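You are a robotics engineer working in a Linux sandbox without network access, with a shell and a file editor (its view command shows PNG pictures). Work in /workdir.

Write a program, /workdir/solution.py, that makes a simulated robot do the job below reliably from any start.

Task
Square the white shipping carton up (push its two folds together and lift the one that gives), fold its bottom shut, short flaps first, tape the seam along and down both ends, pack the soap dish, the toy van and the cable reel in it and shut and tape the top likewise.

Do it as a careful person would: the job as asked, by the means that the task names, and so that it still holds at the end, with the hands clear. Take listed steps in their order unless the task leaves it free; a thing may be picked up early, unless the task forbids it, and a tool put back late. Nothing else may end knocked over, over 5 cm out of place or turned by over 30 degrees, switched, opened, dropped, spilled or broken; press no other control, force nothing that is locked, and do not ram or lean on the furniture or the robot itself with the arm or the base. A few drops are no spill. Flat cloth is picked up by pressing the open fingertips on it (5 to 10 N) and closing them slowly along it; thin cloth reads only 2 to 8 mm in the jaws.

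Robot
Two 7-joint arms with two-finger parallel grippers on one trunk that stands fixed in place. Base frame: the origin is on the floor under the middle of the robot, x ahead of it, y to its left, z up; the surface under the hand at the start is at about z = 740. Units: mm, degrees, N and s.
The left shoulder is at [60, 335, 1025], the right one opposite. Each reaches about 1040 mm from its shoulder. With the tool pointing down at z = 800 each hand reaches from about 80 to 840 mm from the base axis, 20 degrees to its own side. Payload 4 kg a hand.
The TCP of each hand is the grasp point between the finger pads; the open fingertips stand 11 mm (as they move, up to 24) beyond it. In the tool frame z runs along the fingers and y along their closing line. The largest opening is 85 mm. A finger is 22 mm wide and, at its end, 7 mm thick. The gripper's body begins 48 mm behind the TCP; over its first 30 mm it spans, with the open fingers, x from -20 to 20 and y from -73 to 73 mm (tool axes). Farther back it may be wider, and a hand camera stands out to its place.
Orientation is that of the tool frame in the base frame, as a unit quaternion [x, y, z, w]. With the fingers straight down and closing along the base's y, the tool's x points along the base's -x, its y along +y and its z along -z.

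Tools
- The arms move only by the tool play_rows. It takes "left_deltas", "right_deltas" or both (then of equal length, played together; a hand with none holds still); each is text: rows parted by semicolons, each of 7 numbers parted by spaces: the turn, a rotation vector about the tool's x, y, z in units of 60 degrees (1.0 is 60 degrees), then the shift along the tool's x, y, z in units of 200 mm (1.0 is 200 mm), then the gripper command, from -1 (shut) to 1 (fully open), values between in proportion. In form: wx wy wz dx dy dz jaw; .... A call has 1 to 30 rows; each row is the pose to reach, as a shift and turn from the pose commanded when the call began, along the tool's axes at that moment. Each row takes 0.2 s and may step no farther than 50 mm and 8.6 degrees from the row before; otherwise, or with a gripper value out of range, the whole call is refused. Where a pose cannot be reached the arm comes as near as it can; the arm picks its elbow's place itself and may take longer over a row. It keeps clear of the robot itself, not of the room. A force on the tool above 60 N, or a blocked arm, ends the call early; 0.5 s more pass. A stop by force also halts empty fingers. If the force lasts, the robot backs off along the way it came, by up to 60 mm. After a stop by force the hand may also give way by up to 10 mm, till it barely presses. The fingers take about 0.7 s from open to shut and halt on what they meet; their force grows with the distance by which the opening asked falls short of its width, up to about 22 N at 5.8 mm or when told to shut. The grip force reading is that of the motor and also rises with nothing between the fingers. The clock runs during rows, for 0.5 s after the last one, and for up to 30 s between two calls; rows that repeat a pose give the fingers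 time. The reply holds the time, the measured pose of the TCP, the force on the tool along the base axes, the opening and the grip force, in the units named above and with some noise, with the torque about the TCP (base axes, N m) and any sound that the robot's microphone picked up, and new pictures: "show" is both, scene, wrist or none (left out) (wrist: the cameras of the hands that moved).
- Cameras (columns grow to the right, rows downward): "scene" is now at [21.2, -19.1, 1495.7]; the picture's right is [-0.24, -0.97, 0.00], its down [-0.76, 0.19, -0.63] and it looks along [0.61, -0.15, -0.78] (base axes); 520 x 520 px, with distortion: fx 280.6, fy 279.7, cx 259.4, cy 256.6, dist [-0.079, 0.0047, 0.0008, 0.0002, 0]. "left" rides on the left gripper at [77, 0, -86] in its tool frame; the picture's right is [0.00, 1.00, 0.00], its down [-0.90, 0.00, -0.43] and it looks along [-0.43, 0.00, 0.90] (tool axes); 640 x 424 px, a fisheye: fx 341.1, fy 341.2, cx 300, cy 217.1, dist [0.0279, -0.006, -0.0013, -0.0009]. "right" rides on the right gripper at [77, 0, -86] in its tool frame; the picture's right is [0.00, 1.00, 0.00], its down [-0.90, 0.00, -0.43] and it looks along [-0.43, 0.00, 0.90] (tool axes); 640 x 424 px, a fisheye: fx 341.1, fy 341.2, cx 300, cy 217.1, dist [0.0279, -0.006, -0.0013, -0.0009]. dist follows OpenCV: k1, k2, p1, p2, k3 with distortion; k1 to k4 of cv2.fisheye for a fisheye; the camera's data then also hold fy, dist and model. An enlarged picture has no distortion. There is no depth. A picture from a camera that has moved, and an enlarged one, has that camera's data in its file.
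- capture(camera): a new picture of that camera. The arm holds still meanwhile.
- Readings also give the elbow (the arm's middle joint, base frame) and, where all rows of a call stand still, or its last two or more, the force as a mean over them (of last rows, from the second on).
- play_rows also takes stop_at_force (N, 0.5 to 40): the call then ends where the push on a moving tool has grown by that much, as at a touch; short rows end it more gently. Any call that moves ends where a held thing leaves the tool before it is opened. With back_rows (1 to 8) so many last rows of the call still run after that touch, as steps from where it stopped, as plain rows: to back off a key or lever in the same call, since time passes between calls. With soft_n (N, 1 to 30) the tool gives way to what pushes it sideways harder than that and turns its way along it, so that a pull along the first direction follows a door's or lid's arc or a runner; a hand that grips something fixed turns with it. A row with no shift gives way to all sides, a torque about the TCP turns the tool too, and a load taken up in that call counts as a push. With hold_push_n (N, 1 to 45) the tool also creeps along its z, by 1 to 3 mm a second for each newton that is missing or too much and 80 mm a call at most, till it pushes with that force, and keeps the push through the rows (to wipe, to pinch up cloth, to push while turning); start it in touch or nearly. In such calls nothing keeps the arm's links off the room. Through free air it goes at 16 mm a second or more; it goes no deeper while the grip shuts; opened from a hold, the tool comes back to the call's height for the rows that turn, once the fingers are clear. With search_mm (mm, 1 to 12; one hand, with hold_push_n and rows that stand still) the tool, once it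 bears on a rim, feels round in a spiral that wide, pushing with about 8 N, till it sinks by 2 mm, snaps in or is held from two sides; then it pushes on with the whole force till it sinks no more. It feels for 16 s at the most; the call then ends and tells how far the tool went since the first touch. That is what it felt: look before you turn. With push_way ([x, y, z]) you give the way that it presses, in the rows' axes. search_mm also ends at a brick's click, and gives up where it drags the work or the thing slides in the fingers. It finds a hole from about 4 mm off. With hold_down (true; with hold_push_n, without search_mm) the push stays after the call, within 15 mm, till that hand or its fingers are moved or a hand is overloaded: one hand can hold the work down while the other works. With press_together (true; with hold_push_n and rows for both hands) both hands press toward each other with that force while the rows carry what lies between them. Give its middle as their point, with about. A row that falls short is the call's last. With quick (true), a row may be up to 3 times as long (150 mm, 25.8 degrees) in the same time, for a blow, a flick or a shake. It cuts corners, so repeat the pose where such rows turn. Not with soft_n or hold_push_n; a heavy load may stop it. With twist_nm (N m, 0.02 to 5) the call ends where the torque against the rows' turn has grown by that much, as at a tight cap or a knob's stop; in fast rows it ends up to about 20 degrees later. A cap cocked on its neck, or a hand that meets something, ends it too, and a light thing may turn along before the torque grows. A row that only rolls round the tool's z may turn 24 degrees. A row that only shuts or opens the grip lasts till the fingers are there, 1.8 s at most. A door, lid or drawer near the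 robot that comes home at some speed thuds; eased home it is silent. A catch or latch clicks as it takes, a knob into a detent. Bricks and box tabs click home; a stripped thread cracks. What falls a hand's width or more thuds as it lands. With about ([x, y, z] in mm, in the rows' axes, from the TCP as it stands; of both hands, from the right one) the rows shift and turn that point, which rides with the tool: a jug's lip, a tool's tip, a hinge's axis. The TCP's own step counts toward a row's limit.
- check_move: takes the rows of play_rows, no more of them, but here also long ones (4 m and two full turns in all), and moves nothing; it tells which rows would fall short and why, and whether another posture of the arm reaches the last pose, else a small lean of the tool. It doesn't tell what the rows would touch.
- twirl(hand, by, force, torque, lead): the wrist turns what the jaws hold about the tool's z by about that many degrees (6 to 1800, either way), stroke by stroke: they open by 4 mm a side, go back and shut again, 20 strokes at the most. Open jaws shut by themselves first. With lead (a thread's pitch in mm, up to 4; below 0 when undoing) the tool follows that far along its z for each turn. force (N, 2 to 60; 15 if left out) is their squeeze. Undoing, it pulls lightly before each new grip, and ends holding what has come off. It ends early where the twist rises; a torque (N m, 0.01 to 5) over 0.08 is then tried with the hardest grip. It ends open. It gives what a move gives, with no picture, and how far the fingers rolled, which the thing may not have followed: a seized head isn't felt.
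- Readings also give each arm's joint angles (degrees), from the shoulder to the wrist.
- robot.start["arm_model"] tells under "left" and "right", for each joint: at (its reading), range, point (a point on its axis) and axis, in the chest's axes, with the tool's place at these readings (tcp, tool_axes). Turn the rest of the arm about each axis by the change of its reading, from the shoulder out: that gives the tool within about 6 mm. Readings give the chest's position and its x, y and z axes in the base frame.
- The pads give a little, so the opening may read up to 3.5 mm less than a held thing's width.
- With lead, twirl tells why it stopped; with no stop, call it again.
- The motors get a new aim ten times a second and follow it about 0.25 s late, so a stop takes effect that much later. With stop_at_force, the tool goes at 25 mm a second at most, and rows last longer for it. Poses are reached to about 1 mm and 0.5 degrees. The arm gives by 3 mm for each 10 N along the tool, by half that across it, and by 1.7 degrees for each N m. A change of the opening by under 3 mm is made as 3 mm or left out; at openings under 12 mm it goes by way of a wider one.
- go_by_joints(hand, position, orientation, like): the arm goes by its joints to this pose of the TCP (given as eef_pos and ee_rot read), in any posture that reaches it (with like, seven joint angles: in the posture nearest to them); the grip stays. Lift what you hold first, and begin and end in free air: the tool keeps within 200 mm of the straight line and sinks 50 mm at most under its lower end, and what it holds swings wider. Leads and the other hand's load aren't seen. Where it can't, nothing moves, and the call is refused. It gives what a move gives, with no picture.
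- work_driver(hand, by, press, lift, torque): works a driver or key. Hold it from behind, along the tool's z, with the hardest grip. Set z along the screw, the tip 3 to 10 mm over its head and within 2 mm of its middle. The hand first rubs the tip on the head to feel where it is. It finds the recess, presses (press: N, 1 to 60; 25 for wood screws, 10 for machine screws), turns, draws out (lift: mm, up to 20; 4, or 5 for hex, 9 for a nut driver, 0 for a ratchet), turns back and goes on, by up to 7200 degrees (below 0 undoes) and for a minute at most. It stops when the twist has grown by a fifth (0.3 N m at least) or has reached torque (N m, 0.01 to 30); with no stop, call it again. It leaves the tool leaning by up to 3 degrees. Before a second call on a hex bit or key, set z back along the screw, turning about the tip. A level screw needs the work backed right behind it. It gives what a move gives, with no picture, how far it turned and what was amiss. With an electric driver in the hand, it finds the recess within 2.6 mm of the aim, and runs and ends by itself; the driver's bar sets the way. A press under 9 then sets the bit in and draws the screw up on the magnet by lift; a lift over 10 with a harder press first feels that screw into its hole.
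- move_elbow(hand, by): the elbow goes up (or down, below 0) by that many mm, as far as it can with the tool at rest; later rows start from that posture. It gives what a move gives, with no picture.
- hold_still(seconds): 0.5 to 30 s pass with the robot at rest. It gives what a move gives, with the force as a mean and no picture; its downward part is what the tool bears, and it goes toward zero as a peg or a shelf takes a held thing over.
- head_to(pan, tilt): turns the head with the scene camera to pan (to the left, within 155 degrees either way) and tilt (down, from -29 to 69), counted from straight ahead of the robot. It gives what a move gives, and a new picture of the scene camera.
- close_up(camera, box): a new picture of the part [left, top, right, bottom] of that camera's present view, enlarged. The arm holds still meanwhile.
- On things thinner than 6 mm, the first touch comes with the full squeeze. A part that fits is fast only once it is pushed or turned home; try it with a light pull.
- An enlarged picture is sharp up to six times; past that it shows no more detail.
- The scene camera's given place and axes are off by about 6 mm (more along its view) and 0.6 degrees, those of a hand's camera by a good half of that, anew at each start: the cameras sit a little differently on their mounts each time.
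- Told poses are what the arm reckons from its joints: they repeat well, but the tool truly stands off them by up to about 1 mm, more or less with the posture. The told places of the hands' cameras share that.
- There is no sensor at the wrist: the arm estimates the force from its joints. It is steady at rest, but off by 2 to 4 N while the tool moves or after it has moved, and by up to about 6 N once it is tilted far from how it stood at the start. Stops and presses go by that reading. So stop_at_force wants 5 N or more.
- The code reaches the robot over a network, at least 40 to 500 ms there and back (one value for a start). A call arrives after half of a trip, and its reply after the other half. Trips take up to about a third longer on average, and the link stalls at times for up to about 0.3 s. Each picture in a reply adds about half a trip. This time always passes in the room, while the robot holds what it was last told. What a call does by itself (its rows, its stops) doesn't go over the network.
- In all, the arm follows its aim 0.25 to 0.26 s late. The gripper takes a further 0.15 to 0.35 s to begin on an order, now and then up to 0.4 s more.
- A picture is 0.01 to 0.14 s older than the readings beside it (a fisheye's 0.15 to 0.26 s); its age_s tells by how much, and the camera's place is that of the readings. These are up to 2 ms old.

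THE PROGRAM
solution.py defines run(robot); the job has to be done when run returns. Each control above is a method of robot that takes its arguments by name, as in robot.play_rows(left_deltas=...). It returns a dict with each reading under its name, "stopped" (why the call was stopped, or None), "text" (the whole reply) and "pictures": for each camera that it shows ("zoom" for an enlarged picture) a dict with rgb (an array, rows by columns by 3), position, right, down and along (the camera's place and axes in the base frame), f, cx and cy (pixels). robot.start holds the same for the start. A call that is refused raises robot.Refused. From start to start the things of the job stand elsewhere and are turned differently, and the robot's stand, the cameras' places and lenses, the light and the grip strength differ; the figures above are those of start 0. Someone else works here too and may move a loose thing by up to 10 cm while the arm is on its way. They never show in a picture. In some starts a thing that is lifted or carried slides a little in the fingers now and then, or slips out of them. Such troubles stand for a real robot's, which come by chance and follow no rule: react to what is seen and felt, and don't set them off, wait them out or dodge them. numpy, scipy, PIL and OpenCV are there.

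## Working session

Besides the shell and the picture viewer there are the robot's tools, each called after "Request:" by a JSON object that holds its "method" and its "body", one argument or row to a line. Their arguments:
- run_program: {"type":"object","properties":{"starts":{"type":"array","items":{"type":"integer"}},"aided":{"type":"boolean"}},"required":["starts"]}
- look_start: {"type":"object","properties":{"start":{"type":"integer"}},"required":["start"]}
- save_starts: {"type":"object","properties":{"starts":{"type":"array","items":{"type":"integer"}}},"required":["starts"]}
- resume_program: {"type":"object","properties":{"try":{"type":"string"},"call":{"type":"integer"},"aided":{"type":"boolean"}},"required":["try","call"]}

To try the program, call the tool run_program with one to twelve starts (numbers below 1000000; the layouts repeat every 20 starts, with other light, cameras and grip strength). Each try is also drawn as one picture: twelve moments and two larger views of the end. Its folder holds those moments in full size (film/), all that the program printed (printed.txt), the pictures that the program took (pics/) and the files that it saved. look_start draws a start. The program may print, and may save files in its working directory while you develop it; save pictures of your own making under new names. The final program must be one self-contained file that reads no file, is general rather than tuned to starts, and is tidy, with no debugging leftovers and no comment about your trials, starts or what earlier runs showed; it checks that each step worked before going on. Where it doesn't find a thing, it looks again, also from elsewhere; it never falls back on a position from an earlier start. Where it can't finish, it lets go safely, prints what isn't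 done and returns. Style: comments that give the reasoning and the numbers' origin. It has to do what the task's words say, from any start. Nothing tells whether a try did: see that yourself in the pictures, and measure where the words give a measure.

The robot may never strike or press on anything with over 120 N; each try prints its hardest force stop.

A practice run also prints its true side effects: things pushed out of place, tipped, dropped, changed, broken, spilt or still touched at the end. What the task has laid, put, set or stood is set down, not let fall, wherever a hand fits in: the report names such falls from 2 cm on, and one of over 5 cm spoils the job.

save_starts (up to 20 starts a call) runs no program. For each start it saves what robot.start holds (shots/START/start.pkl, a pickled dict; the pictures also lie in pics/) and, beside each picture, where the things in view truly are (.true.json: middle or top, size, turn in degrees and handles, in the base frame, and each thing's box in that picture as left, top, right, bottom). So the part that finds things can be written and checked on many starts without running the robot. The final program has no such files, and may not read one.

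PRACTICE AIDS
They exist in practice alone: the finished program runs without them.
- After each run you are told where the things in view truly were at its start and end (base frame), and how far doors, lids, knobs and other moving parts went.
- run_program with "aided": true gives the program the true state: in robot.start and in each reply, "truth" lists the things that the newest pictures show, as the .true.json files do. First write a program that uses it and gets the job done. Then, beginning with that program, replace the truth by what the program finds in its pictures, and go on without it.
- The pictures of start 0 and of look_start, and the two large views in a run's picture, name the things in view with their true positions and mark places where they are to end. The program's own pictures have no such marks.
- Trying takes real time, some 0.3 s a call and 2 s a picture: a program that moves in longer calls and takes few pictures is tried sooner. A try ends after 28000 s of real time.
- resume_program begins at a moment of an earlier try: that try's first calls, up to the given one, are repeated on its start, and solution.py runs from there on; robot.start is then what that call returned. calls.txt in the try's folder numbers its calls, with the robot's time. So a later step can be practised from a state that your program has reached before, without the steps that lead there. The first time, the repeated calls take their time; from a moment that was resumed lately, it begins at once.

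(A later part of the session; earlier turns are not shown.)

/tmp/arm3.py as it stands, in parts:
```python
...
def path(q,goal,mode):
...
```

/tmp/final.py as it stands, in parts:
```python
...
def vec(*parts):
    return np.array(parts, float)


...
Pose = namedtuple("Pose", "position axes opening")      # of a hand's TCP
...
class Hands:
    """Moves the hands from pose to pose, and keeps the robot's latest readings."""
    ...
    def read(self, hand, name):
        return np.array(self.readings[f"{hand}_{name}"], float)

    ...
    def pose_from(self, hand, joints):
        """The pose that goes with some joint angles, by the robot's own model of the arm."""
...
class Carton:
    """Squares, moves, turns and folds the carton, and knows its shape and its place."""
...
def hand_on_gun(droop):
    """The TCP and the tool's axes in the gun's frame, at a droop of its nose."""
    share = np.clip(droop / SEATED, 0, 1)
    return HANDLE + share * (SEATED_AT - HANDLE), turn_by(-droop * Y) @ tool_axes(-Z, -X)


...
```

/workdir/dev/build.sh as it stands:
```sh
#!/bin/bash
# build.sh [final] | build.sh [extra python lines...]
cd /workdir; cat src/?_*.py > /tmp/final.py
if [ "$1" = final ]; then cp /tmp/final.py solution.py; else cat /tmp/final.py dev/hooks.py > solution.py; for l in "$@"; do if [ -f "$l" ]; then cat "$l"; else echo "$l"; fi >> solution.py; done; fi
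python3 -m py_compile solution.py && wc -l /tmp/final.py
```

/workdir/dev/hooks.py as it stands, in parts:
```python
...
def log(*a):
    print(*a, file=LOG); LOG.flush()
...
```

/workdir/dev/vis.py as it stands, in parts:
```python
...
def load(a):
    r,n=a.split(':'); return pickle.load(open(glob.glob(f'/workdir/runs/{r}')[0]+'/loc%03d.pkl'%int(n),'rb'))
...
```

```bash
cd /workdir; grep -v "JOINTS\| roll \|heard: rip" runs/052_start61/log.txt | cut -c1-200 | head -120
```

```text
CAL {'left': array([ 3.5, -1. ,  4.6]), 'right': array([ 5.9,  1.8, -5.3]), 'scene': array([0., 0., 0.])}
== 14 tape the top
!! TROUBLE 0 <module>:74 run:1753 attempt:1649 f:1771 dropped
1 t882 grip | L p[479 435 1188] e[0.0 0.0 -0.3] F[0.3 -0.3 -1.4] M[-0.2 0.1 0.0] w0 q[-30 1 -31 88 23 72 -18]
3 t885 retreat | L p[465 420 1222] e[-0.2 -0.3 -0.1] F[0.8 1.6 -0.1] M[-0.2 0.0 -0.0] w0 q[-29 -1 -31 83 22 78 -17] | R p[390 -390 1192] e[-0.5 -0.4 -0.1] F[-1.1 2.4 0.1] M[-0.3 -0.1 0.0] w0 q[-26 6 -
4 t886 travel | R p[388 -392 1150] e[-1.2 -0.6 -0.1] F[-0.2 1.4 0.2] M[-0.2 -0.0 -0.0] w0 q[-27 5 -19 82 2 95 2]
5 t888 travel | L p[390 391 1151] e[0.3 -0.1 -0.1] F[1.6 -0.5 -1.0] M[-0.0 0.3 -0.1] w0 q[-33 6 -26 82 3 95 1]
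6 t889 travel | L p[390 390 1151] e[0.3 -0.2 0.0] F[1.7 -0.8 -0.9] M[0.0 0.3 -0.1] w0 q[-33 6 -26 82 3 95 1] | R p[388 -392 1151] e[-1.1 -0.6 0.1] F[0.0 1.5 0.7] M[-0.2 -0.0 0.0] w0 q[-27 5 -19 82 2 9
  GUN None
  LOC 1 tape gun 1 guess [470 380 0] seen [591.2 576.9 160.5 0.0 0.0] 0.88
10 t921 travel | L p[574 553 1120] e[0.1 0.6 -0.1] F[0.3 0.1 0.0] M[-0.3 0.1 -0.2] w85 q[-35 30 -24 56 13 87 16]
  GUN None
  LOC 2 tape gun 1 guess [591 577 160 0 0] seen [575.8 566.5 158.6 0.0 0.0] 0.79
13 t928 travel | L p[701 548 841] e[0.8 1.2 1.7] F[1.9 2.0 0.4] M[-0.7 0.2 -0.2] w55 q[-16 62 8 42 -7 76 -137]
14 t932 take_handle | L p[700 546 769] e[0.1 -0.4 0.1] F[0.8 0.5 -0.9] M[-0.2 0.1 -0.2] w55 q[-16 66 8 47 -8 68 -136]
15 t933 grip | L p[700 546 769] e[0.1 -0.3 0.3] F[-0.7 -0.4 0.3] M[-0.1 -0.0 -0.2] w22 q[-16 66 8 47 -8 68 -136]
18 t957 lead | L p[358 429 769] e[-0.4 -1.2 0.0] F[-2.3 0.3 -2.6] M[-0.2 0.3 0.1] w22 q[-44 38 -34 130 53 26 -29]
19 t959 grip | L p[358 429 769] e[-0.4 -1.3 -0.1] F[-1.0 -0.7 0.8] M[-0.2 -0.3 -0.1] w55 q[-44 38 -34 130 53 26 -29]
21 t961 retreat | L p[358 429 809] e[-0.7 -0.6 0.3] F[0.4 0.1 -0.4] M[-0.2 -0.2 -0.3] w55 q[-50 33 -43 129 43 33 -21] | R p[390 -392 1192] e[-0.3 -1.0 1.0] F[-1.1 0.6 -1.1] M[-0.2 -0.1 -0.2] w0 q[-26 
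22 t964 travel | L p[389 390 1151] e[-0.0 -0.3 -0.1] F[-0.4 -0.1 0.2] M[-0.1 -0.1 -0.2] w55 q[-65 12 -69 81 12 96 -9] | R p[388 -392 1151] e[-0.9 -1.1 -0.0] F[-1.1 0.4 -1.4] M[-0.1 -0.1 0.1] w0 q[-27 
23 t965 unwind | L p[389 390 1151] e[-0.1 -0.3 -0.1] F[-0.3 -0.2 0.4] M[-0.1 -0.1 -0.2] w55 q[-65 12 -69 81 12 96 -9]
  GUN None
  LOC 3 tape gun 1 guess [470 380 0] seen [502.7 451.9 355.0 0.0 0.0] 0.87
31 t999 travel | L p[542 452 1120] e[-0.3 -0.3 0.2] F[0.4 -1.5 -1.3] M[0.1 0.2 -0.1] w85 q[-30 29 -30 58 14 96 4]
  GUN None
  LOC 4 tape gun 1 guess [503 452 355 0 0] seen [487.6 443.2 355.2 0.0 0.0] 0.76
34 t1003 travel | L p[518 158 968] e[-0.5 -0.0 -0.4] F[0.2 -1.6 -0.8] M[0.1 0.2 -0.3] w0 q[-2 38 -24 74 -1 80 -60] | R p[301 -38 968] e[-0.6 -0.4 -0.3] F[0.2 0.9 -1.5] M[-0.1 0.1 0.1] w0 q[6 8 -51 120
  LOC 5 Box 53.5 90 50 2 guess [410 60 42] seen [410.7 61.1 41.8] 0.76
38 t1008 travel | L p[389 391 1150] e[-0.5 -0.0 -0.3] F[0.9 -0.2 0.3] M[-0.2 0.1 -0.1] w0 q[-32 6 -24 82 3 95 1] | R p[389 -392 1151] e[-0.6 -0.6 0.3] F[-1.3 0.1 0.3] M[-0.1 -0.2 -0.1] w0 q[-27 5 -19 
39 t1014 travel | L p[403 426 962] e[-0.4 -0.1 -0.4] F[-0.1 -2.6 -1.6] M[0.2 -0.0 -0.1] w85 q[-24 13 -10 109 3 59 -162]
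  LOC 6 tape gun 1 guess [445 439 354] seen [446.6 437.8 355.1] 0.97
42 t1018 travel | L p[405 424 842] e[-0.2 -0.1 0.0] F[-0.4 -0.6 -2.2] M[-0.1 -0.1 -0.1] w55 q[-19 25 -5 120 4 36 -163]
43 t1021 take_handle | L p[405 424 772] e[-0.2 -0.2 -0.3] F[0.1 -1.1 -0.9] M[-0.1 -0.0 -0.3] w55 q[-12 34 4 123 -6 22 -154]
44 t1023 grip | L p[405 424 772] e[-0.3 -0.2 -0.1] F[-0.2 -0.6 -0.3] M[-0.3 -0.1 -0.1] w22 q[-12 34 4 123 -6 22 -154]
46 t1027 fetch | L p[405 424 923] e[-0.3 0.0 0.6] F[0.6 -0.7 -5.4] M[-0.1 0.4 -0.1] w22 q[-8 16 9 113 -3 52 -156]
47 t1030 travel | L p[379 120 1150] e[-0.6 -0.5 0.5] F[1.5 -0.6 -3.7] M[-0.0 0.4 -0.1] w22 q[19 10 -19 77 4 94 -142]
48 t1031 travel | R p[388 -392 1151] e[-1.0 -0.7 0.2] F[-2.4 0.3 -1.4] M[-0.1 -0.3 -0.1] w0 q[-27 5 -19 82 2 95 2]
  GUN None model centre [407.8 81.8 1121.9] [406.8 85.8 1147.0]
  LOC 7 tape gun 1 guess [0 0 20 0] seen [13.6 0.6 0.1 2.3] 0.91
52 t1037 travel | R p[438 4 1225] e[-0.4 -0.6 -0.5] F[-0.4 -2.1 -3.3] M[0.5 0.2 -0.2] w0 q[18 22 -10 54 -26 97 -107]
   TEXT 53 stopped in row 8 (right hand): the force on the tool changed by as much as was asked; the commanded pose now lies on the row's line, as far along as the tool got
53 t1043 seat | R p[439 3 1109] e[0.0 0.0 0.0] F[-1.0 -0.2 -2.6] M[0.1 0.0 -0.1] w0 q[16 21 -10 77 -26 78 -96]
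54 t1045 seat | R p[448 -30 1158] e[0.4 0.5 -0.2] F[-0.6 -1.8 -2.6] M[0.3 0.2 -0.1] w0 q[13 20 -9 70 -26 87 -97]
55 t1046 travel | L p[380 120 1150] e[0.5 0.1 -0.5] F[0.5 -1.1 -5.0] M[0.3 0.4 -0.1] w22 q[18 11 -18 76 3 94 -141]
56 t1049 travel | R p[387 -391 1151] e[-2.0 0.0 0.3] F[-1.4 0.7 -1.4] M[-0.2 -0.0 -0.1] w0 q[-21 4 -12 83 2 95 2]
  GUN None model centre [407.8 81.8 1121.9] [406.8 85.8 1147.0]
  LOC 8 tape gun 1 guess [0 0 20 0] seen [15.3 1.2 38.2 -1.1] 0.88
60 t1057 travel | L p[265 -76 1095] e[-1.3 -0.4 0.7] F[-0.2 -0.5 -6.7] M[-0.4 -0.1 -0.1] w22 q[8 -7 -68 123 58 26 -73]
61 t1060 travel | R p[461 106 989] e[0.6 0.3 1.0] F[-0.4 -1.0 -1.9] M[0.2 -0.1 -0.0] w85 q[35 45 -30 54 21 85 -17]
  LOC 9 Box 53.5 90 50 1 guess [410 60 42] seen [408.5 61.4 42.5] 0.75
64 t1064 hold_down | R p[461 106 863] e[0.6 0.1 10.1] F[-5.3 -4.3 14.8] M[-0.1 -0.2 -0.0] w62 q[34 51 -29 68 24 67 -21]
65 t1066 lay_strip | L p[260 -81 982] e[-1.2 -0.5 0.4] F[0.8 -0.6 -4.9] M[-0.3 -0.0 -0.2] w22 q[-36 -40 -90 134 66 -16 -92]
79 t1082 lay_strip | L p[277 -67 1045] e[0.0 -0.2 -0.1] F[1.2 -0.6 -6.3] M[-0.4 -0.3 0.0] w22 q[-29 -17 -100 128 68 19 -80]
89 t1096 lay_strip | R p[448 -87 923] e[-0.4 -0.2 -0.0] F[-0.3 1.7 -1.3] M[-0.2 0.1 -0.1] w70 q[10 31 -34 95 20 60 -8]
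95 t1112 lay_strip | R p[359 14 923] e[0.8 0.9 0.2] F[-0.3 1.2 -1.2] M[-0.2 -0.2 -0.1] w70 q[26 31 -35 95 20 60 -26]
   TEXT 96 stopped in row 7 (right hand): the held thing left the tool; the commanded pose is now the measured one
97 t1117 hold_down | R p[358 16 862] e[0.3 2.7 9.6] F[-3.0 -0.1 18.7] M[0.1 0.1 -0.1] w62 q[28 36 -32 100 23 51 -28]
99 t1122 lay_strip | L p[626 247 964] e[0.8 0.1 -0.1] F[0.5 1.9 -4.8] M[-0.2 -0.3 -0.3] w22 q[-38 58 -31 80 133 -71 -120]
111 t1135 cut | L p[596 220 950] e[2.9 1.6 -0.2] F[4.1 3.4 -4.4] M[0.3 -0.7 -0.5] w22 q[-39 52 -34 92 132 -58 -109]
   TEXT 112 heard: snap
112 t1136 cut | L p[579 205 966] e[3.2 2.0 -0.2] F[4.2 3.8 -5.1] M[0.4 -0.7 -0.2] w22 q[-40 46 -37 100 130 -51 -104]
113 t1138 lay_strip | L p[571 197 1109] e[1.7 -0.0 -0.0] F[-0.5 0.1 -3.5] M[-0.0 -0.2 -0.1] w22 q[-42 24 -40 96 133 -56 -113]
114 t1140 lay_strip | R p[358 12 942] e[0.0 -0.9 -1.5] F[-1.5 -1.5 -3.1] M[0.2 -0.1 -0.2] w70 q[26 30 -35 93 18 63 -24]
115 t1143 travel | R p[390 -392 1149] e[0.3 -1.0 -1.4] F[0.6 0.5 -0.8] M[-0.2 0.1 -0.1] w70 q[-18 4 -9 83 2 94 3]
116 t1144 unwind | L p[570 196 1230] e[1.0 -0.4 -0.1] F[1.1 0.6 -5.9] M[-0.3 -0.2 -0.3] w22 q[-41 18 -38 79 136 -71 -129]
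   TEXT 128 heard: thud / stopped (left hand): the held thing left the tool; the commanded pose is now the measured one
!! TROUBLE 128 f:1772 tape:1397 put_back:1253 unwind:636 stopped (left hand): the held thing left the tool; the commanded pose is now the measured one
129 t1163 grip | L p[475 435 1186] e[-0.1 -0.1 0.1] F[-0.7 -0.1 -0.9] M[-0.1 -0.1 -0.1] w0 q[-28 0 -29 88 23 72 -18]
131 t1166 retreat | L p[462 420 1221] e[-0.2 -0.4 0.4] F[-0.4 0.9 -0.4] M[-0.4 -0.0 -0.2] w0 q[-27 -2 -30 83 22 78 -17] | R p[391 -391 1189] e[0.5 -0.1 -0.3] F[-0.5 -1.6 0.4] M[0.2 -0.1 -0.1] w70 q[-1
132 t1167 travel | R p[389 -392 1150] e[-0.1 -0.3 -0.2] F[-1.4 1.4 -0.6] M[-0.2 -0.2 -0.1] w70 q[-18 5 -9 83 2 95 3]
133 t1169 travel | L p[389 390 1151] e[-0.2 -0.3 0.3] F[-0.6 1.3 0.4] M[-0.2 -0.0 0.0] w0 q[-32 5 -25 82 3 95 1]
134 t1170 travel | L p[389 390 1151] e[-0.1 -0.3 0.2] F[-0.9 1.6 0.3] M[-0.3 -0.1 0.0] w0 q[-32 5 -25 82 3 95 1] | R p[389 -391 1150] e[-0.0 -0.2 -0.1] F[-1.2 1.0 -0.7] M[-0.1 -0.1 -0.1] w70 q[-18 5 -
  GUN None
  LOC 10 tape gun 1 guess [470 380 0] seen [471.3 317.6 165.3 0.0 180.0] 0.62
138 t1196 travel | L p[512 317 1120] e[0.8 -0.4 0.3] F[0.8 -1.2 -1.9] M[-0.2 0.0 -0.3] w85 q[-16 22 -28 69 10 92 -10]
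  GUN None
  LOC 11 tape gun 1 guess [471 318 165 0 180] seen [456.7 312.3 163.8 0.0 180.0] 0.52
141 t1200 travel | L p[568 251 839] e[0.6 -1.2 0.0] F[0.3 -1.1 2.1] M[-0.2 -0.2 -0.3] w55 q[-8 44 -28 88 24 54 -12]
142 t1204 take_handle | L p[567 252 769] e[-0.0 -0.6 0.3] F[-0.4 -2.2 0.6] M[0.1 -0.1 -0.2] w55 q[-6 50 -24 91 26 45 -14]
143 t1206 grip | L p[567 252 769] e[-0.1 -0.7 0.2] F[-0.8 -2.9 0.8] M[0.2 -0.1 -0.2] w22 q[-6 50 -24 91 26 45 -14]
145 t1220 lead | L p[394 369 770] e[0.5 -0.8 1.0] F[0.5 -1.9 -0.3] M[-0.2 0.1 0.0] w22 q[-35 41 -40 126 55 32 42]
146 t1221 grip | L p[394 369 769] e[0.5 -0.6 0.2] F[1.9 -1.9 0.6] M[0.2 0.1 -0.2] w55 q[-36 42 -41 126 54 32 43]
148 t1224 retreat | L p[393 370 810] e[-0.3 -0.1 0.9] F[-1.2 -1.0 -0.4] M[-0.2 -0.2 -0.2] w55 q[-41 37 -48 124 46 38 50] | R p[391 -391 1190] e[0.5 -0.2 -0.3] F[-0.6 1.4 -1.0] M[-0.2 -0.1 -0.1] w70 q[
149 t1228 travel | L p[390 390 1151] e[0.6 -0.7 0.4] F[-0.6 -0.7 -0.6] M[-0.2 0.0 -0.3] w55 q[-54 8 -52 82 7 95 -4] | R p[389 -391 1151] e[0.2 0.4 -0.0] F[-1.1 0.3 -1.4] M[-0.1 -0.2 0.1] w70 q[-17 5 -
  GUN None
  LOC 12 tape gun 1 guess [470 380 0] seen [435.7 503.4 89.5 0.0 180.0] 0.61
153 t1255 travel | L p[476 503 1120] e[0.1 -0.3 0.0] F[-1.4 -1.0 -0.1] M[-0.1 -0.2 -0.3] w85 q[-52 26 -51 69 20 94 6]
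  GUN None
  LOC 13 tape gun 1 guess [436 503 89 0 180] seen [422.1 493.4 89.8 0.0 180.0] 0.78
156 t1261 travel | L p[395 329 838] e[-0.2 -1.2 -0.1] F[0.1 -0.1 -0.4] M[-0.2 0.0 -0.1] w55 q[-41 37 -58 123 46 46 43]
157 t1264 take_handle | L p[396 330 768] e[0.4 -0.9 -0.5] F[-0.4 1.9 -0.8] M[-0.5 0.1 -0.1] w55 q[-32 44 -46 126 60 35 31]
158 t1266 grip | L p[396 330 768] e[0.4 -0.8 -0.3] F[-0.9 2.3 -0.9] M[-0.6 0.0 0.1] w22 q[-32 44 -46 126 60 35 31]
   TEXT 161 stopped in row 18 (left hand): the force on the tool changed by as much as was asked; the commanded pose now lies on the row's line, as far along as the tool got
161 t1299 lead | L p[394 579 790] e[0.0 0.0 0.0] F[-1.1 1.8 0.2] M[-0.3 0.2 -0.1] w22 q[-76 56 -63 110 60 57 73]
162 t1300 grip | L p[393 576 788] e[-0.9 -2.5 -1.5] F[-2.7 2.1 -0.1] M[-0.6 -0.4 -0.2] w55 q[-75 56 -62 111 62 56 72]
164 t1303 retreat | L p[393 576 828] e[-1.3 -3.0 -1.5] F[3.1 -0.8 0.2] M[-0.1 0.4 -0.1] w55 q[-77 52 -66 109 56 60 75] | R p[391 -391 1191] e[-0.1 -0.6 0.4] F[-0.6 -1.1 0.0] M[0.2 -0.2 -0.2] w70 q[-17
165 t1307 travel | L p[390 382 1145] e[0.6 -9.1 -5.6] F[-1.0 0.6 2.3] M[-0.3 -0.2 -0.2] w55 q[-59 10 -62 83 10 95 -9] | R p[389 -391 1151] e[-0.1 0.0 0.1] F[-2.6 0.9 -1.4] M[-0.1 -0.4 -0.0] w70 q[-17 
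167 t1309 travel | L p[389 391 1151] e[0.2 -0.0 0.2] F[-1.2 0.6 2.1] M[-0.3 -0.2 -0.3] w55 q[-60 10 -62 81 10 96 -6]
  GUN None
  LOC 14 tape gun 1 guess [470 380 0] seen [432.6 422.1 267.8 0.0 0.0] 0.89
171 t1339 travel | L p[473 422 1120] e[0.4 -0.2 -0.3] F[-0.6 0.3 0.1] M[-0.3 -0.2 -0.1] w85 q[-50 24 -60 74 21 93 -7]
  GUN None
  LOC 15 tape gun 1 guess [433 422 268 0 0] seen [420.0 412.9 269.6 0.0 0.0] 0.82
174 t1345 travel | L p[394 537 839] e[0.2 1.0 0.0] F[0.0 -0.7 1.0] M[-0.2 0.1 -0.2] w55 q[-75 52 -72 112 58 63 67]
175 t1348 take_handle | L p[394 537 769] e[-0.3 1.4 0.2] F[-1.5 0.1 0.4] M[-0.2 -0.1 -0.2] w55 q[-71 59 -64 115 68 56 61]
176 t1350 grip | L p[394 537 769] e[-0.6 1.3 0.4] F[-2.0 0.7 1.6] M[-0.8 -0.3 0.0] w22 q[-71 59 -64 115 68 56 61]
178 t1360 lead | L p[360 430 769] e[-0.6 1.5 0.2] F[1.3 0.0 -1.4] M[-0.3 0.6 -0.3] w22 q[-53 44 -49 130 64 36 -41]
179 t1361 grip | L p[360 430 769] e[-0.6 1.6 0.3] F[0.6 -0.3 0.5] M[-0.2 0.1 -0.1] w55 q[-53 44 -49 130 64 36 -41]
181 t1364 retreat | L p[360 430 810] e[-0.3 1.7 1.2] F[-0.4 0.8 -1.0] M[-0.3 0.0 -0.2] w55 q[-58 40 -56 128 54 41 -32] | R p[390 -391 1190] e[-0.4 -0.2 -0.4] F[-0.7 -0.2 -2.0] M[-0.0 -0.1 -0.2] w70 q[
182 t1366 travel | L p[388 391 1151] e[-0.7 0.1 0.3] F[-2.0 -0.5 -1.0] M[-0.3 -0.2 -0.4] w55 q[-69 17 -80 82 18 98 -16] | R p[389 -391 1150] e[-0.0 0.3 -0.4] F[-1.7 0.6 -0.8] M[-0.0 -0.3 0.0] w70 q[-1
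183 t1367 unwind | L p[388 391 1151] e[-0.7 0.3 0.1] F[-1.8 -0.3 -0.9] M[-0.3 -0.2 -0.4] w55 q[-69 17 -80 82 18 98 -16]
  GUN None
  LOC 16 tape gun 1 guess [470 380 0] seen [501.8 453.5 355.2 0.0 0.0] 0.86
192 t1403 travel | L p[542 454 1119] e[0.7 0.1 -0.6] F[-0.8 0.7 -0.4] M[-0.3 -0.1 -0.1] w85 q[-30 29 -30 58 14 96 5]
  GUN None
  LOC 17 tape gun 1 guess [502 453 355 0 0] seen [487.0 444.5 355.4 0.0 0.0] 0.76
195 t1408 travel | L p[518 158 968] e[-0.5 0.2 0.2] F[-1.0 -0.9 -0.5] M[-0.1 -0.1 -0.2] w0 q[-2 38 -25 74 -0 80 -61] | R p[302 -39 968] e[0.5 -0.9 0.6] F[0.6 -0.9 -2.4] M[0.1 0.2 0.1] w0 q[14 6 -42 12
  LOC 18 Box 53.5 90 90 2 guess [410 60 42] seen [411.0 62.8 41.2] 0.80
199 t1415 travel | L p[522 160 974] e[-0.0 -0.1 0.4] F[0.3 0.5 2.9] M[-0.2 0.1 -0.1] w85 q[-1 37 -25 74 1 80 -62] | R p[297 -43 974] e[0.2 -0.7 0.4] F[-1.4 0.0 -1.3] M[-0.0 -0.2 -0.0] w85 q[16 6 -39 1
  LOC 19 Box 53.5 90 90 2 guess [410 60 42] seen [415.2 65.5 42.0] 0.68
```

View /workdir/runs/052_start61/film.png

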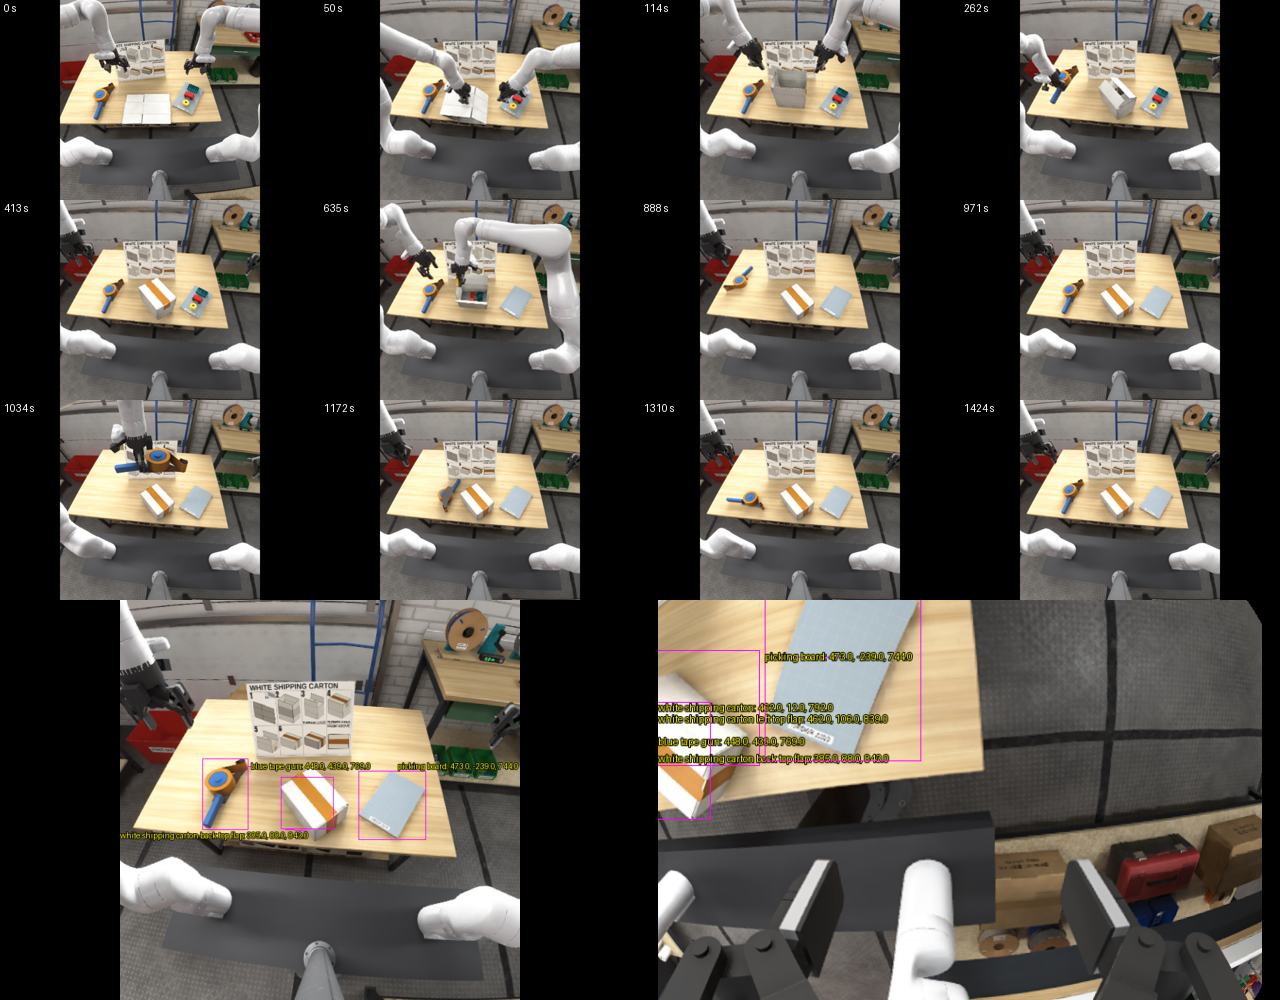

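```bash
cd /workdir && grep -n "JOINTS" runs/052_start61/log.txt | sed -n 5,22p; for f in runs/0{4[3-9],50}_*/log.txt; do grep -H "TROUBLE.*left hand.*left the tool" $f | cut -c1-130; done; sed -n 400,407p runs/050_start61/log.txt | cut -c1-200; sed -n 408,414p runs/050_start61/calls.txt
```

```text
124:117 t1146 JOINTS left [595 240 1262] [-47 10 -36 87 127 -59 -120]
125:118 t1147 JOINTS left [606 304 1286] [-52 1 -33 96 118 -47 -111]
126:119 t1149 JOINTS left [595 386 1298] [-60 -8 -34 104 109 -34 -102]
127:120 t1150 JOINTS left [560 444 1301] [-65 -16 -34 112 100 -22 -93]
128:121 t1152 JOINTS left [529 436 1273] [-58 -22 -34 120 89 -10 -82]
129:122 t1153 JOINTS left [511 441 1232] [-53 -21 -35 125 77 0 -71]
130:123 t1155 JOINTS left [508 442 1231] [-45 -19 -35 123 70 12 -65]
131:124 t1156 JOINTS left [510 431 1230] [-37 -16 -35 119 61 24 -56]
132:125 t1158 JOINTS left [510 429 1230] [-32 -13 -34 112 51 35 -46]
133:126 t1159 JOINTS left [506 431 1222] [-29 -9 -33 104 42 48 -37]
134:127 t1161 JOINTS left [494 433 1204] [-28 -5 -32 97 33 59 -28]
136:128 t1162 JOINTS left [476 435 1186] [-28 0 -29 88 23 72 -18]
182:184 t1368 JOINTS left [390 389 1144] [-63 16 -72 82 16 97 -13]
183:185 t1370 JOINTS left [390 388 1141] [-55 12 -58 82 11 96 -8]
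184:186 t1371 JOINTS left [390 388 1140] [-53 11 -55 82 10 96 -7]
185:187 t1372 JOINTS left [390 389 1145] [-42 8 -39 82 6 96 -3]
186:188 t1374 JOINTS left [389 391 1150] [-38 6 -32 82 4 95 0]
runs/043_start14/log.txt:!! TROUBLE 481 put_back:1080 travel:580 go:1512 go:522 stopped in row 16 (left hand): the held thing left
runs/043_start19/log.txt:!! TROUBLE 93 seat:1062 travel:580 go:1512 go:522 stopped in row 8 (left hand): the held thing left the t
runs/043_start3/log.txt:!! TROUBLE 93 tape:1216 fetch:1050 go:1512 go:522 stopped in row 10 (left hand): the held thing left the t
runs/043_start7/log.txt:!! TROUBLE 476 seat:1062 travel:580 go:1512 go:522 stopped in row 5 (left hand): the held thing left the t
runs/048_start21/log.txt:!! TROUBLE 169 put_back:1212 travel:629 go:1650 go:569 stopped in row 16 (left hand): the held thing left
runs/048_start21/log.txt:!! TROUBLE 229 turn_over:1134 lead:1104 go:1650 go:569 stopped in row 16 (left hand): the held thing left
runs/048_start29/log.txt:!! TROUBLE 90 tape:1351 fetch:1181 go:1650 go:569 stopped in row 10 (left hand): the held thing left the 
runs/048_start29/log.txt:!! TROUBLE 135 seat:1194 travel:629 go:1650 go:569 stopped in row 10 (left hand): the held thing left the
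runs/050_start61/log.txt:!! TROUBLE 427 attempt:1634 tape:1377 put_back:1233 unwind:622 stopped (left hand): the held thing left t
runs/050_start63/log.txt:!! TROUBLE 343 seat:1216 travel:646 go:1680 go:570 stopped in row 10 (left hand): the held thing left the
runs/050_start63/log.txt:!! TROUBLE 397 seat:1216 travel:646 go:1680 go:570 stopped in row 1 (left hand): the held thing left the 
410 t854 cut | L p[577 204 966] e[2.5 2.3 0.3] F[6.1 3.6 -5.0] M[0.4 -0.6 -0.6] w22 q[-43 46 -40 101 130 -48 -103]
411 t856 lay_strip | L p[568 197 1109] e[0.1 1.3 0.1] F[2.1 0.9 -4.4] M[0.1 -0.0 -0.3] w22 q[-45 25 -43 98 132 -54 -111]
412 t858 lay_strip | R p[359 13 944] e[1.0 0.0 0.7] F[-1.0 -0.8 -1.2] M[0.2 -0.2 -0.0] w70 q[22 32 -42 93 23 65 -28]
413 t861 travel | R p[390 -391 1152] e[0.2 -0.1 1.4] F[-2.3 2.3 -2.0] M[-0.4 -0.1 -0.0] w70 q[-27 5 -20 82 3 95 1]
414 t862 unwind | L p[568 197 1231] e[0.2 1.1 0.6] F[1.6 1.2 -3.9] M[-0.2 -0.1 -0.3] w22 q[-44 18 -41 81 135 -69 -128]
415 t864 JOINTS left [593 240 1258] [-51 9 -40 89 126 -58 -119]
416 t865 JOINTS left [606 306 1276] [-55 1 -36 97 117 -46 -110]
417 t866 JOINTS left [594 390 1286] [-64 -8 -37 105 108 -33 -101]
408 850.9 s play_rows
409 852.5 s play_rows
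410 854.2 s play_rows
411 856.2 s play_rows
412 857.7 s play_rows
413 860.9 s play_rows
414 862.2 s play_rows
```

```bash
cd /workdir && cat > dev/e17.py <<'EOF'
import sys; sys.path.insert(0,'/workdir/dev')
import glob,pickle,re
src=open('/workdir/dev/vis.py').read().split("if __name__")[0]; exec(src)
st=pickle.load(open('/workdir/shots/1/start.pkl','rb'))
h=Hands.__new__(Hands); h.robot=type('R',(),{'start':st}); h.readings=st; h.aim={'left':Pose(0,0,0)}
for f,lo,hi in (('runs/050_start61/log.txt',414,427),('runs/050_start60/log.txt',0,999)):
  print(f)
  for l in open(f):
    m=re.match(r'(\d+) t\d+ (JOINTS left .*\[|unwind \| L .*w22 q\[)([-\d ]+)\]$',l.strip())
    if m and lo<=int(m[1])<=hi:
        q=vec(*map(float,m[3].split())); p=h.pose_from('left',q)
        Rg=p.axes@hand_on_gun(38)[1].T
        print(m[1],q,p.position,'tool z',p.axes[:,2]*10,'gun x',Rg[:,0]*10,'gun z',Rg[:,2]*10, 'g in gun',Rg.T@-Z*10)
EOF
python3 dev/e17.py | head -80
```

```text
runs/050_start61/log.txt
414 [ -44.   18.  -41.   81.  135.  -69. -128.] [ 571.3  200.4 1234.5] tool z [ 3.6 -7.6 -5.4] gun x [-2.9 -3.  -9.1] gun z [-6.9  7.3 -0.2] g in gun [ 9.1 -4.2  0.2]
415 [ -51.    9.  -40.   89.  126.  -58. -119.] [ 591.5  240.  1260.9] tool z [ 6.1 -6.3 -4.8] gun x [-0.4 -2.9 -9.6] gun z [-8.1  5.7 -1.4] g in gun [ 9.6 -2.6  1.4]
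416 [ -55.    1.  -36.   97.  117.  -46. -110.] [ 606.9  308.3 1275.2] tool z [ 8.2 -4.  -4.1] gun x [ 1.7 -1.9 -9.7] gun z [-9.   3.6 -2.3] g in gun [ 9.7 -1.1  2.3]
417 [ -64.   -8.  -37.  105.  108.  -33. -101.] [ 595.1  396.3 1289.7] tool z [ 9.4 -0.7 -3.3] gun x [ 3.2  0.3 -9.5] gun z [-9.4  1.1 -3.2] g in gun [9.5 0.6 3.2]
418 [-67. -16. -37. 113. 100. -22. -93.] [ 561.8  442.7 1284.2] tool z [ 9.4  1.9 -2.8] gun x [ 3.3  2.3 -9.2] gun z [-9.3 -0.6 -3.5] g in gun [9.2 1.9 3.5]
419 [-61. -22. -37. 122.  87.  -8. -81.] [ 523.8  444.4 1256.5] tool z [ 9.   3.5 -2.6] gun x [ 2.9  3.6 -8.9] gun z [-9.2 -1.6 -3.6] g in gun [8.9 2.9 3.6]
420 [-56. -22. -37. 125.  81.   0. -75.] [ 508.2  447.5 1232.7] tool z [ 8.7  4.1 -2.9] gun x [ 2.3  4.  -8.9] gun z [-9.2 -2.  -3.3] g in gun [8.9 3.2 3.3]
421 [-47. -19. -37. 123.  70.  13. -64.] [ 507.6  444.7 1227.4] tool z [ 8.3  4.5 -3.2] gun x [ 1.6  4.3 -8.9] gun z [-9.3 -2.4 -2.9] g in gun [8.9 3.6 2.9]
422 [-38. -16. -36. 118.  60.  25. -55.] [ 511.4  432.  1231.4] tool z [ 8.   4.8 -3.7] gun x [ 1.   4.2 -9. ] gun z [-9.3 -2.8 -2.3] g in gun [9.  3.6 2.3]
423 [-33. -13. -36. 112.  51.  36. -46.] [ 511.1  424.2 1229.3] tool z [ 7.4  4.9 -4.6] gun x [ 0.   3.9 -9.2] gun z [-9.4 -3.2 -1.4] g in gun [9.2 3.7 1.4]
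424 [-30.  -9. -35. 104.  42.  48. -37.] [ 507.   427.4 1223.8] tool z [ 6.4  5.  -5.8] gun x [-1.4  3.3 -9.3] gun z [-9.3 -3.8  0.1] g in gun [ 9.3  3.6 -0.1]
425 [-29.  -4. -33.  96.  32.  60. -28.] [ 495.3  432.9 1200.7] tool z [ 5.   4.5 -7.4] gun x [-3.2  2.1 -9.2] gun z [-8.9 -4.1  2.2] g in gun [ 9.2  3.2 -2.2]
426 [-30.   0. -31.  88.  23.  72. -18.] [ 475.2  435.  1188.9] tool z [ 3.5  3.7 -8.6] gun x [-4.9  1.  -8.7] gun z [-8.2 -3.8  4.2] g in gun [ 8.7  2.7 -4.2]
427 [-30.   0. -31.  88.  23.  72. -18.] [ 475.2  435.  1188.9] tool z [ 3.5  3.7 -8.6] gun x [-4.9  1.  -8.7] gun z [-8.2 -3.8  4.2] g in gun [ 8.7  2.7 -4.2]
runs/050_start60/log.txt
142 [116. -42.  84.  83.   2.  57.  19.] [ 573.6  197.8 1228.3] tool z [ 3.4 -7.7 -5.4] gun x [-3.1 -3.  -9. ] gun z [-6.7  7.4 -0.2] g in gun [ 9.  -4.3  0.2]
143 [ 96. -45.  75.  90.   2.  60.  17.] [ 523.6  301.3 1221.3] tool z [ 4.2 -7.3 -5.4] gun x [-3.1 -3.7 -8.8] gun z [-7.7  6.4 -0. ] g in gun [ 8.8 -4.8  0. ]
144 [ 76. -41.  66.  91.   2.  62.  16.] [ 485.5  384.3 1253.7] tool z [ 5.8 -5.8 -5.7] gun x [-1.8 -3.4 -9.2] gun z [-8.8  4.7  0. ] g in gun [ 9.2 -3.9 -0. ]
145 [ 56. -29.  58.  89.   1.  66.  15.] [ 458.5  428.  1270. ] tool z [ 6.5 -3.1 -6.9] gun x [-1.7 -1.9 -9.7] gun z [-9.6  2.5  1.2] g in gun [ 9.7 -2.3 -1.2]
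146 [ 38. -17.  48.  85.   2.  68.  13.] [ 464.4  454.5 1279.2] tool z [ 6.4 -0.4 -7.7] gun x [-2.2 -0.4 -9.8] gun z [-9.8  0.2  2.1] g in gun [ 9.8 -0.4 -2.1]
147 [29. -6. 39. 81.  3. 71. 12.] [ 494.6  432.8 1257.6] tool z [ 5.3  0.9 -8.4] gun x [-3.4  0.9 -9.4] gun z [-9.4 -0.4  3.4] g in gun [ 9.4  1.  -3.4]
148 [29.  2. 40. 78.  3. 74. 10.] [ 516.1  425.8 1225.8] tool z [ 4.2  1.5 -8.9] gun x [-4.5  1.1 -8.8] gun z [-8.9 -1.1  4.4] g in gun [ 8.8  1.5 -4.4]
149 [13.  4. 24. 74.  3. 77.  9.] [ 521.3  427.1 1232.6] tool z [ 4.1  1.6 -9. ] gun x [-4.7  1.  -8.8] gun z [-8.8 -1.2  4.6] g in gun [ 8.8  1.5 -4.6]
150 [ 3.  6. 14. 72.  3. 80.  7.] [ 519.5  428.3 1223.5] tool z [ 3.6  1.4 -9.2] gun x [-5.1  0.6 -8.6] gun z [-8.5 -1.4  5. ] g in gun [ 8.6  1.2 -5. ]
151 [-6.  7.  5. 68.  3. 84.  6.] [ 516.   431.3 1235.5] tool z [ 3.4  1.3 -9.3] gun x [-5.3  0.3 -8.5] gun z [-8.4 -1.4  5.2] g in gun [ 8.5  1.  -5.2]
152 [-14.   9.  -4.  66.   3.  86.   4.] [ 519.3  428.9 1229.6] tool z [ 3.1  1.  -9.4] gun x [-5.5 -0.2 -8.4] gun z [-8.3 -1.4  5.5] g in gun [ 8.4  0.6 -5.5]
153 [-22.  11. -13.  64.   4.  89.   3.] [ 515.1  433.1 1224.1] tool z [ 2.7  0.7 -9.6] gun x [-5.8 -0.4 -8.1] gun z [-8.  -1.3  5.8] g in gun [ 8.1  0.4 -5.8]
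154 [-30.  13. -22.  61.   3.  92.   2.] [ 514.6  429.8 1228.1] tool z [ 2.6  0.1 -9.7] gun x [-6. -1. -8.] gun z [-7.9 -0.9  6. ] g in gun [ 8.  -0.3 -6. ]
155 [-36.  16. -30.  58.   3.  95.   1.] [ 516.1  427.8 1227.1] tool z [ 2.3 -0.5 -9.7] gun x [-6.2 -1.4 -7.7] gun z [-7.8 -0.4  6.3] g in gun [ 7.7 -0.8 -6.3]
364 [ 122.  -25.  114.   81.  150.  -65. -137.] [ 575.4  191.7 1228.4] tool z [ 3.2 -7.6 -5.6] gun x [-3.2 -2.8 -9.1] gun z [-6.6  7.5  0. ] g in gun [ 9.1 -4.2 -0. ]
365 [ 103.  -16.  105.   88.  140.  -54. -128.] [ 595.7  239.4 1271.7] tool z [ 5.9 -6.5 -4.8] gun x [-0.6 -3.  -9.5] gun z [-8.   5.9 -1.4] g in gun [ 9.5 -2.7  1.4]
366 [  84.  -20.   96.   96.  128.  -44. -117.] [ 609.4  348.4 1286.7] tool z [ 7.8 -5.4 -3.1] gun x [ 1.5 -4.2 -9. ] gun z [-8.8  3.6 -3.1] g in gun [ 9.  -3.2  3.1]
367 [  70.  -25.   85.  104.  117.  -34. -107.] [ 594.5  412.2 1301.4] tool z [ 8.9 -4.2 -1.7] gun x [ 3.2 -4.7 -8.3] gun z [-8.9  1.6 -4.3] g in gun [ 8.3 -3.6  4.3]
368 [  61.  -33.   72.  113.  110.  -19. -100.] [ 564.9  445.  1299.1] tool z [ 9.5 -2.9 -1. ] gun x [ 4.2 -4.7 -7.8] gun z [-8.8  0.  -4.8] g in gun [ 7.8 -4.1  4.8]
369 [ 53. -35.  62. 121. 100.  -9. -91.] [ 534.3  446.6 1274. ] tool z [ 9.7 -1.9 -1.3] gun x [ 4.4 -4.1 -8. ] gun z [-8.9 -0.8 -4.5] g in gun [ 8.  -3.9  4.5]
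370 [ 48. -33.  52. 127.  90.   4. -81.] [ 515.6  435.9 1225.8] tool z [ 9.6 -0.7 -2.7] gun x [ 3.8 -2.5 -8.9] gun z [-9.3 -1.1 -3.6] g in gun [ 8.9 -2.7  3.6]
371 [ 44. -29.  42. 125.  78.  15. -69.] [ 514.7  433.6 1229. ] tool z [ 9.4  0.6 -3.3] gun x [ 3.3 -0.7 -9.4] gun z [-9.4 -1.3 -3.2] g in gun [ 9.4 -1.1  3.2]
372 [ 36. -23.  30. 121.  65.  25. -58.] [ 512.2  426.9 1228.3] tool z [ 8.9  1.9 -4.1] gun x [ 2.2  0.8 -9.7] gun z [-9.6 -1.7 -2.3] g in gun [9.7 0.4 2.3]
373 [ 29. -17.  20. 114.  56.  38. -49.] [ 509.9  432.7 1230.2] tool z [ 8.   3.3 -5. ] gun x [ 0.7  2.1 -9.7] gun z [-9.6 -2.5 -1.3] g in gun [9.7 1.9 1.3]
374 [ 19. -11.  10. 106.  46.  49. -39.] [ 506.   433.8 1224.3] tool z [ 6.8  4.2 -6. ] gun x [-1.   2.7 -9.6] gun z [-9.5 -3.2  0.1] g in gun [ 9.6  2.9 -0.1]
375 [  6.  -6.  -1.  98.  35.  60. -29.] [ 492.6  430.5 1207.4] tool z [ 5.3  4.4 -7.3] gun x [-3.   2.3 -9.3] gun z [-9.1 -3.7  2. ] g in gun [ 9.3  3.2 -2. ]
376 [  5.  -1.   2.  91.  25.  72. -20.] [ 469.1  432.2 1178.4] tool z [ 3.3  3.8 -8.6] gun x [-5.1  1.3 -8.5] gun z [-8.2 -3.9  4.3] g in gun [ 8.5  3.  -4.3]
377 [-24.   4. -21.  83.  14.  83. -10.] [ 447.3  426.7 1165.4] tool z [ 1.6  2.3 -9.6] gun x [-6.5 -0.2 -7.6] gun z [-7.2 -3.   6.3] g in gun [ 7.6  1.8 -6.3]
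378 [-39.  12. -30.  74.   4.  95.   0.] [ 435.7  426.6 1158.7] tool z [  0.2  -0.3 -10. ] gun x [-7.7 -1.6 -6.2] gun z [-6.2 -0.8  7.8] g in gun [ 6.2 -0.3 -7.8]
```

```bash
cd /workdir
python3 dev/mock.py 0 1 2 3 4 5 6 7 8 9 10 11 12 13 14 15 16 17 18 19 2>&1 | cut -c1-220 | tail -30; dev/build.sh
```

```text
('tape the top', 'gun-fingers') 20 (-14, 1, 'seat', 'tape', 'one', '[ 380.  120. 1150.][   1.   13.  -43.   76.    9.   94. -147.]')
('tape the top', 'armarm') 20 (1, 0, 'hold_down', 'lay_strip', 'tape', '[ 542.  164. 1032.][ 123.  -44.  113.  108.  148.  -38. -124.]')
('tape the top', 'carton') 20 (-5, 0, 'hold_down', 'lay_strip', 'tape', '[ 276.  -76. 1094.][ 38.  -3. -41. 123.  65.  30. -78.]')
('square the carton', 'armarm') 18 (12, 3, 'open_up', 'square', 'one', '[423. 142. 902.][  -9.   25.  -34.  112.   -0.   41. -113.]')
('stand it bottom up turn', 'j7-right') 3 (3, 1, 'roll_over', 'quarter_turn', 'one', '[446. -17. 897.][-33.  66. -79. 125. -81. -18. 172.]')
('tape the top', 'j7-left') 17 (3, 1, 'take_handle', 'fetch', 'tape', '[405. 425. 772.][ -22.   35.   -9.  123.   14.   23. -172.]')
('square the carton', 'wrist-left') 1 (254, 2, 'open_up', 'square', 'one', '[329. 252. 775.][-33.  39. -35. 142.   2.   2. -97.]')
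('tape the bottom', 'j7-left') 12 (3, 2, 'travel', 'seat', 'tape', '[ 410.  383. 1087.][-63.  16. -70.  91.  15.  83. 172.]')
('tape the bottom', 'leaflet') 2 (-32, 18, 'travel', 'park', 'tape', '[ 362.  207. 1081.][-16.  -6. -27. 106. -11.  69. -85.]')
('stand it top up turn', 'leaflet') 4 (13, 12, 'squeeze', 'roll_over', 'quarter_turn', '[482. 237. 834.][-26.  70. -24.  71. -23.  91.  81.]')
('tape the top', 'leaflet') 2 (-4, 2, 'travel', 'put_back', 'tape', '[456. 383. 908.][-48.  36. -62. 106.  37.  61. 152.]')
('stand it top up turn', 'j7-left') 4 (6, 10, 'roll_over', 'quarter_turn', 'one', '[434. 208. 820.][-67.  79. -63. 137. -24.  -8. 169.]')
('lay it down turn', 'j7-right') 2 (3, 6, 'roll_over', 'quarter_turn', 'one', '[442. -17. 884.][-123.  -59. -107.  130. -109.  100.  172.]')
('lay it down turn', 'ik-right') 2 (-42, 6, 'roll_over', 'quarter_turn', 'one', '[434. -48. 840.][-115.  -80.  -97.  139. -131.  114.  172.]')
('stand it top up turn', 'j7-right') 2 (3, 6, 'roll_over', 'quarter_turn', 'one', '[446. -17. 860.][-137.  -48. -131.  126. -102.   80.  172.]')
('stand it top up turn', 'ik-right') 2 (-44, 6, 'roll_over', 'quarter_turn', 'one', '[434. -48. 820.][-115.  -83. -100.  139. -135.  114.  172.]')
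('spread the top flaps', 'j7-right') 2 (3, 6, 'spread_long_flaps', 'one', 'mapstar', '[392. 105. 980.][-78. -71. -70.  87. -67.  85. 172.]')
('pack the soap dish', 'j7-right') 2 (7, 6, 'travel', 'park', 'pick', '[ 362.  105. 1016.][-73. -65. -71.  85. -60.  85. 168.]')
('stand it bottom up turn', 'j7-left') 1 (8, 7, 'squeeze', 'roll_over', 'quarter_turn', '[434. 245. 840.][-72.  72. -62. 134. -24.   4. 167.]')
('stand it top up turn', 'wrist-right') 1 (256, 10, 'roll_over', 'quarter_turn', 'one', '[434. -98. 820.][-27.  61. -34. 142.  41. -44.  84.]')
('pack the toy van', 'j7-right') 1 (5, 16, 'pick', 'pack', 'one', '[ 416. -229.  779.][  -0.   37.  -22.  120.   28.   28. -170.]')
('stand it bottom up turn', 'ik-right') 1 (-84, 18, 'travel', 'quarter_turn', 'one', '[ 455.  -63. 1005.][  -6.  106. -162.  111.  -92. -114.  172.]')
('fold the short bottom flaps', 'ik-right') 1 (-19, 18, 'travel', 'approach', 'approach', '[ 455.  -63. 1050.][   6.  104. -172.  106.  -87. -114.  172.]')
('fold the short bottom flaps', 'j7-right') 1 (3, 18, 'travel', 'approach', 'approach', '[ 455.  -63. 1050.][   6.  104. -172.  106.  -87. -114.  172.]')
('move fold the long bottom flaps', 'j7-right') 1 (3, 18, 'bring_to', 'one', 'mapstar', '[ 455.  -40. 1003.][ -15.   63. -104.   90. -121.  -85. -172.]')
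('move fold the long bottom flaps', 'ik-right') 1 (-118, 18, 'bring_to', 'one', 'mapstar', '[311. -29. 906.][  44.   10.   -1.  126. -172.  -24. -172.]')
('fold the long bottom flaps', 'ik-right') 1 (-798, 18, 'travel', 'approach', 'approach', '[ 516.  -58. 1076.][  13.  123.   -0.    5. -172. -114. -172.]')
('fold the long bottom flaps', 'j7-right') 1 (3, 18, 'travel', 'approach', 'approach', '[ 301.  -38. 1008.][ -51.   10.  -95.  119. -172.  -42. -172.]')
('tape the bottom', 'ik-right') 1 (-782, 18, 'travel', 'park', 'tape', '[ 469.   -5. 1050.][  27.  123.  -13.    5. -172. -114. -172.]')
('tape the bottom', 'j7-right') 1 (3, 18, 'travel', 'park', 'tape', '[ 469.   -5. 1050.][  27.  123.  -13.    5. -172. -114. -172.]')
1665 /tmp/final.py
```

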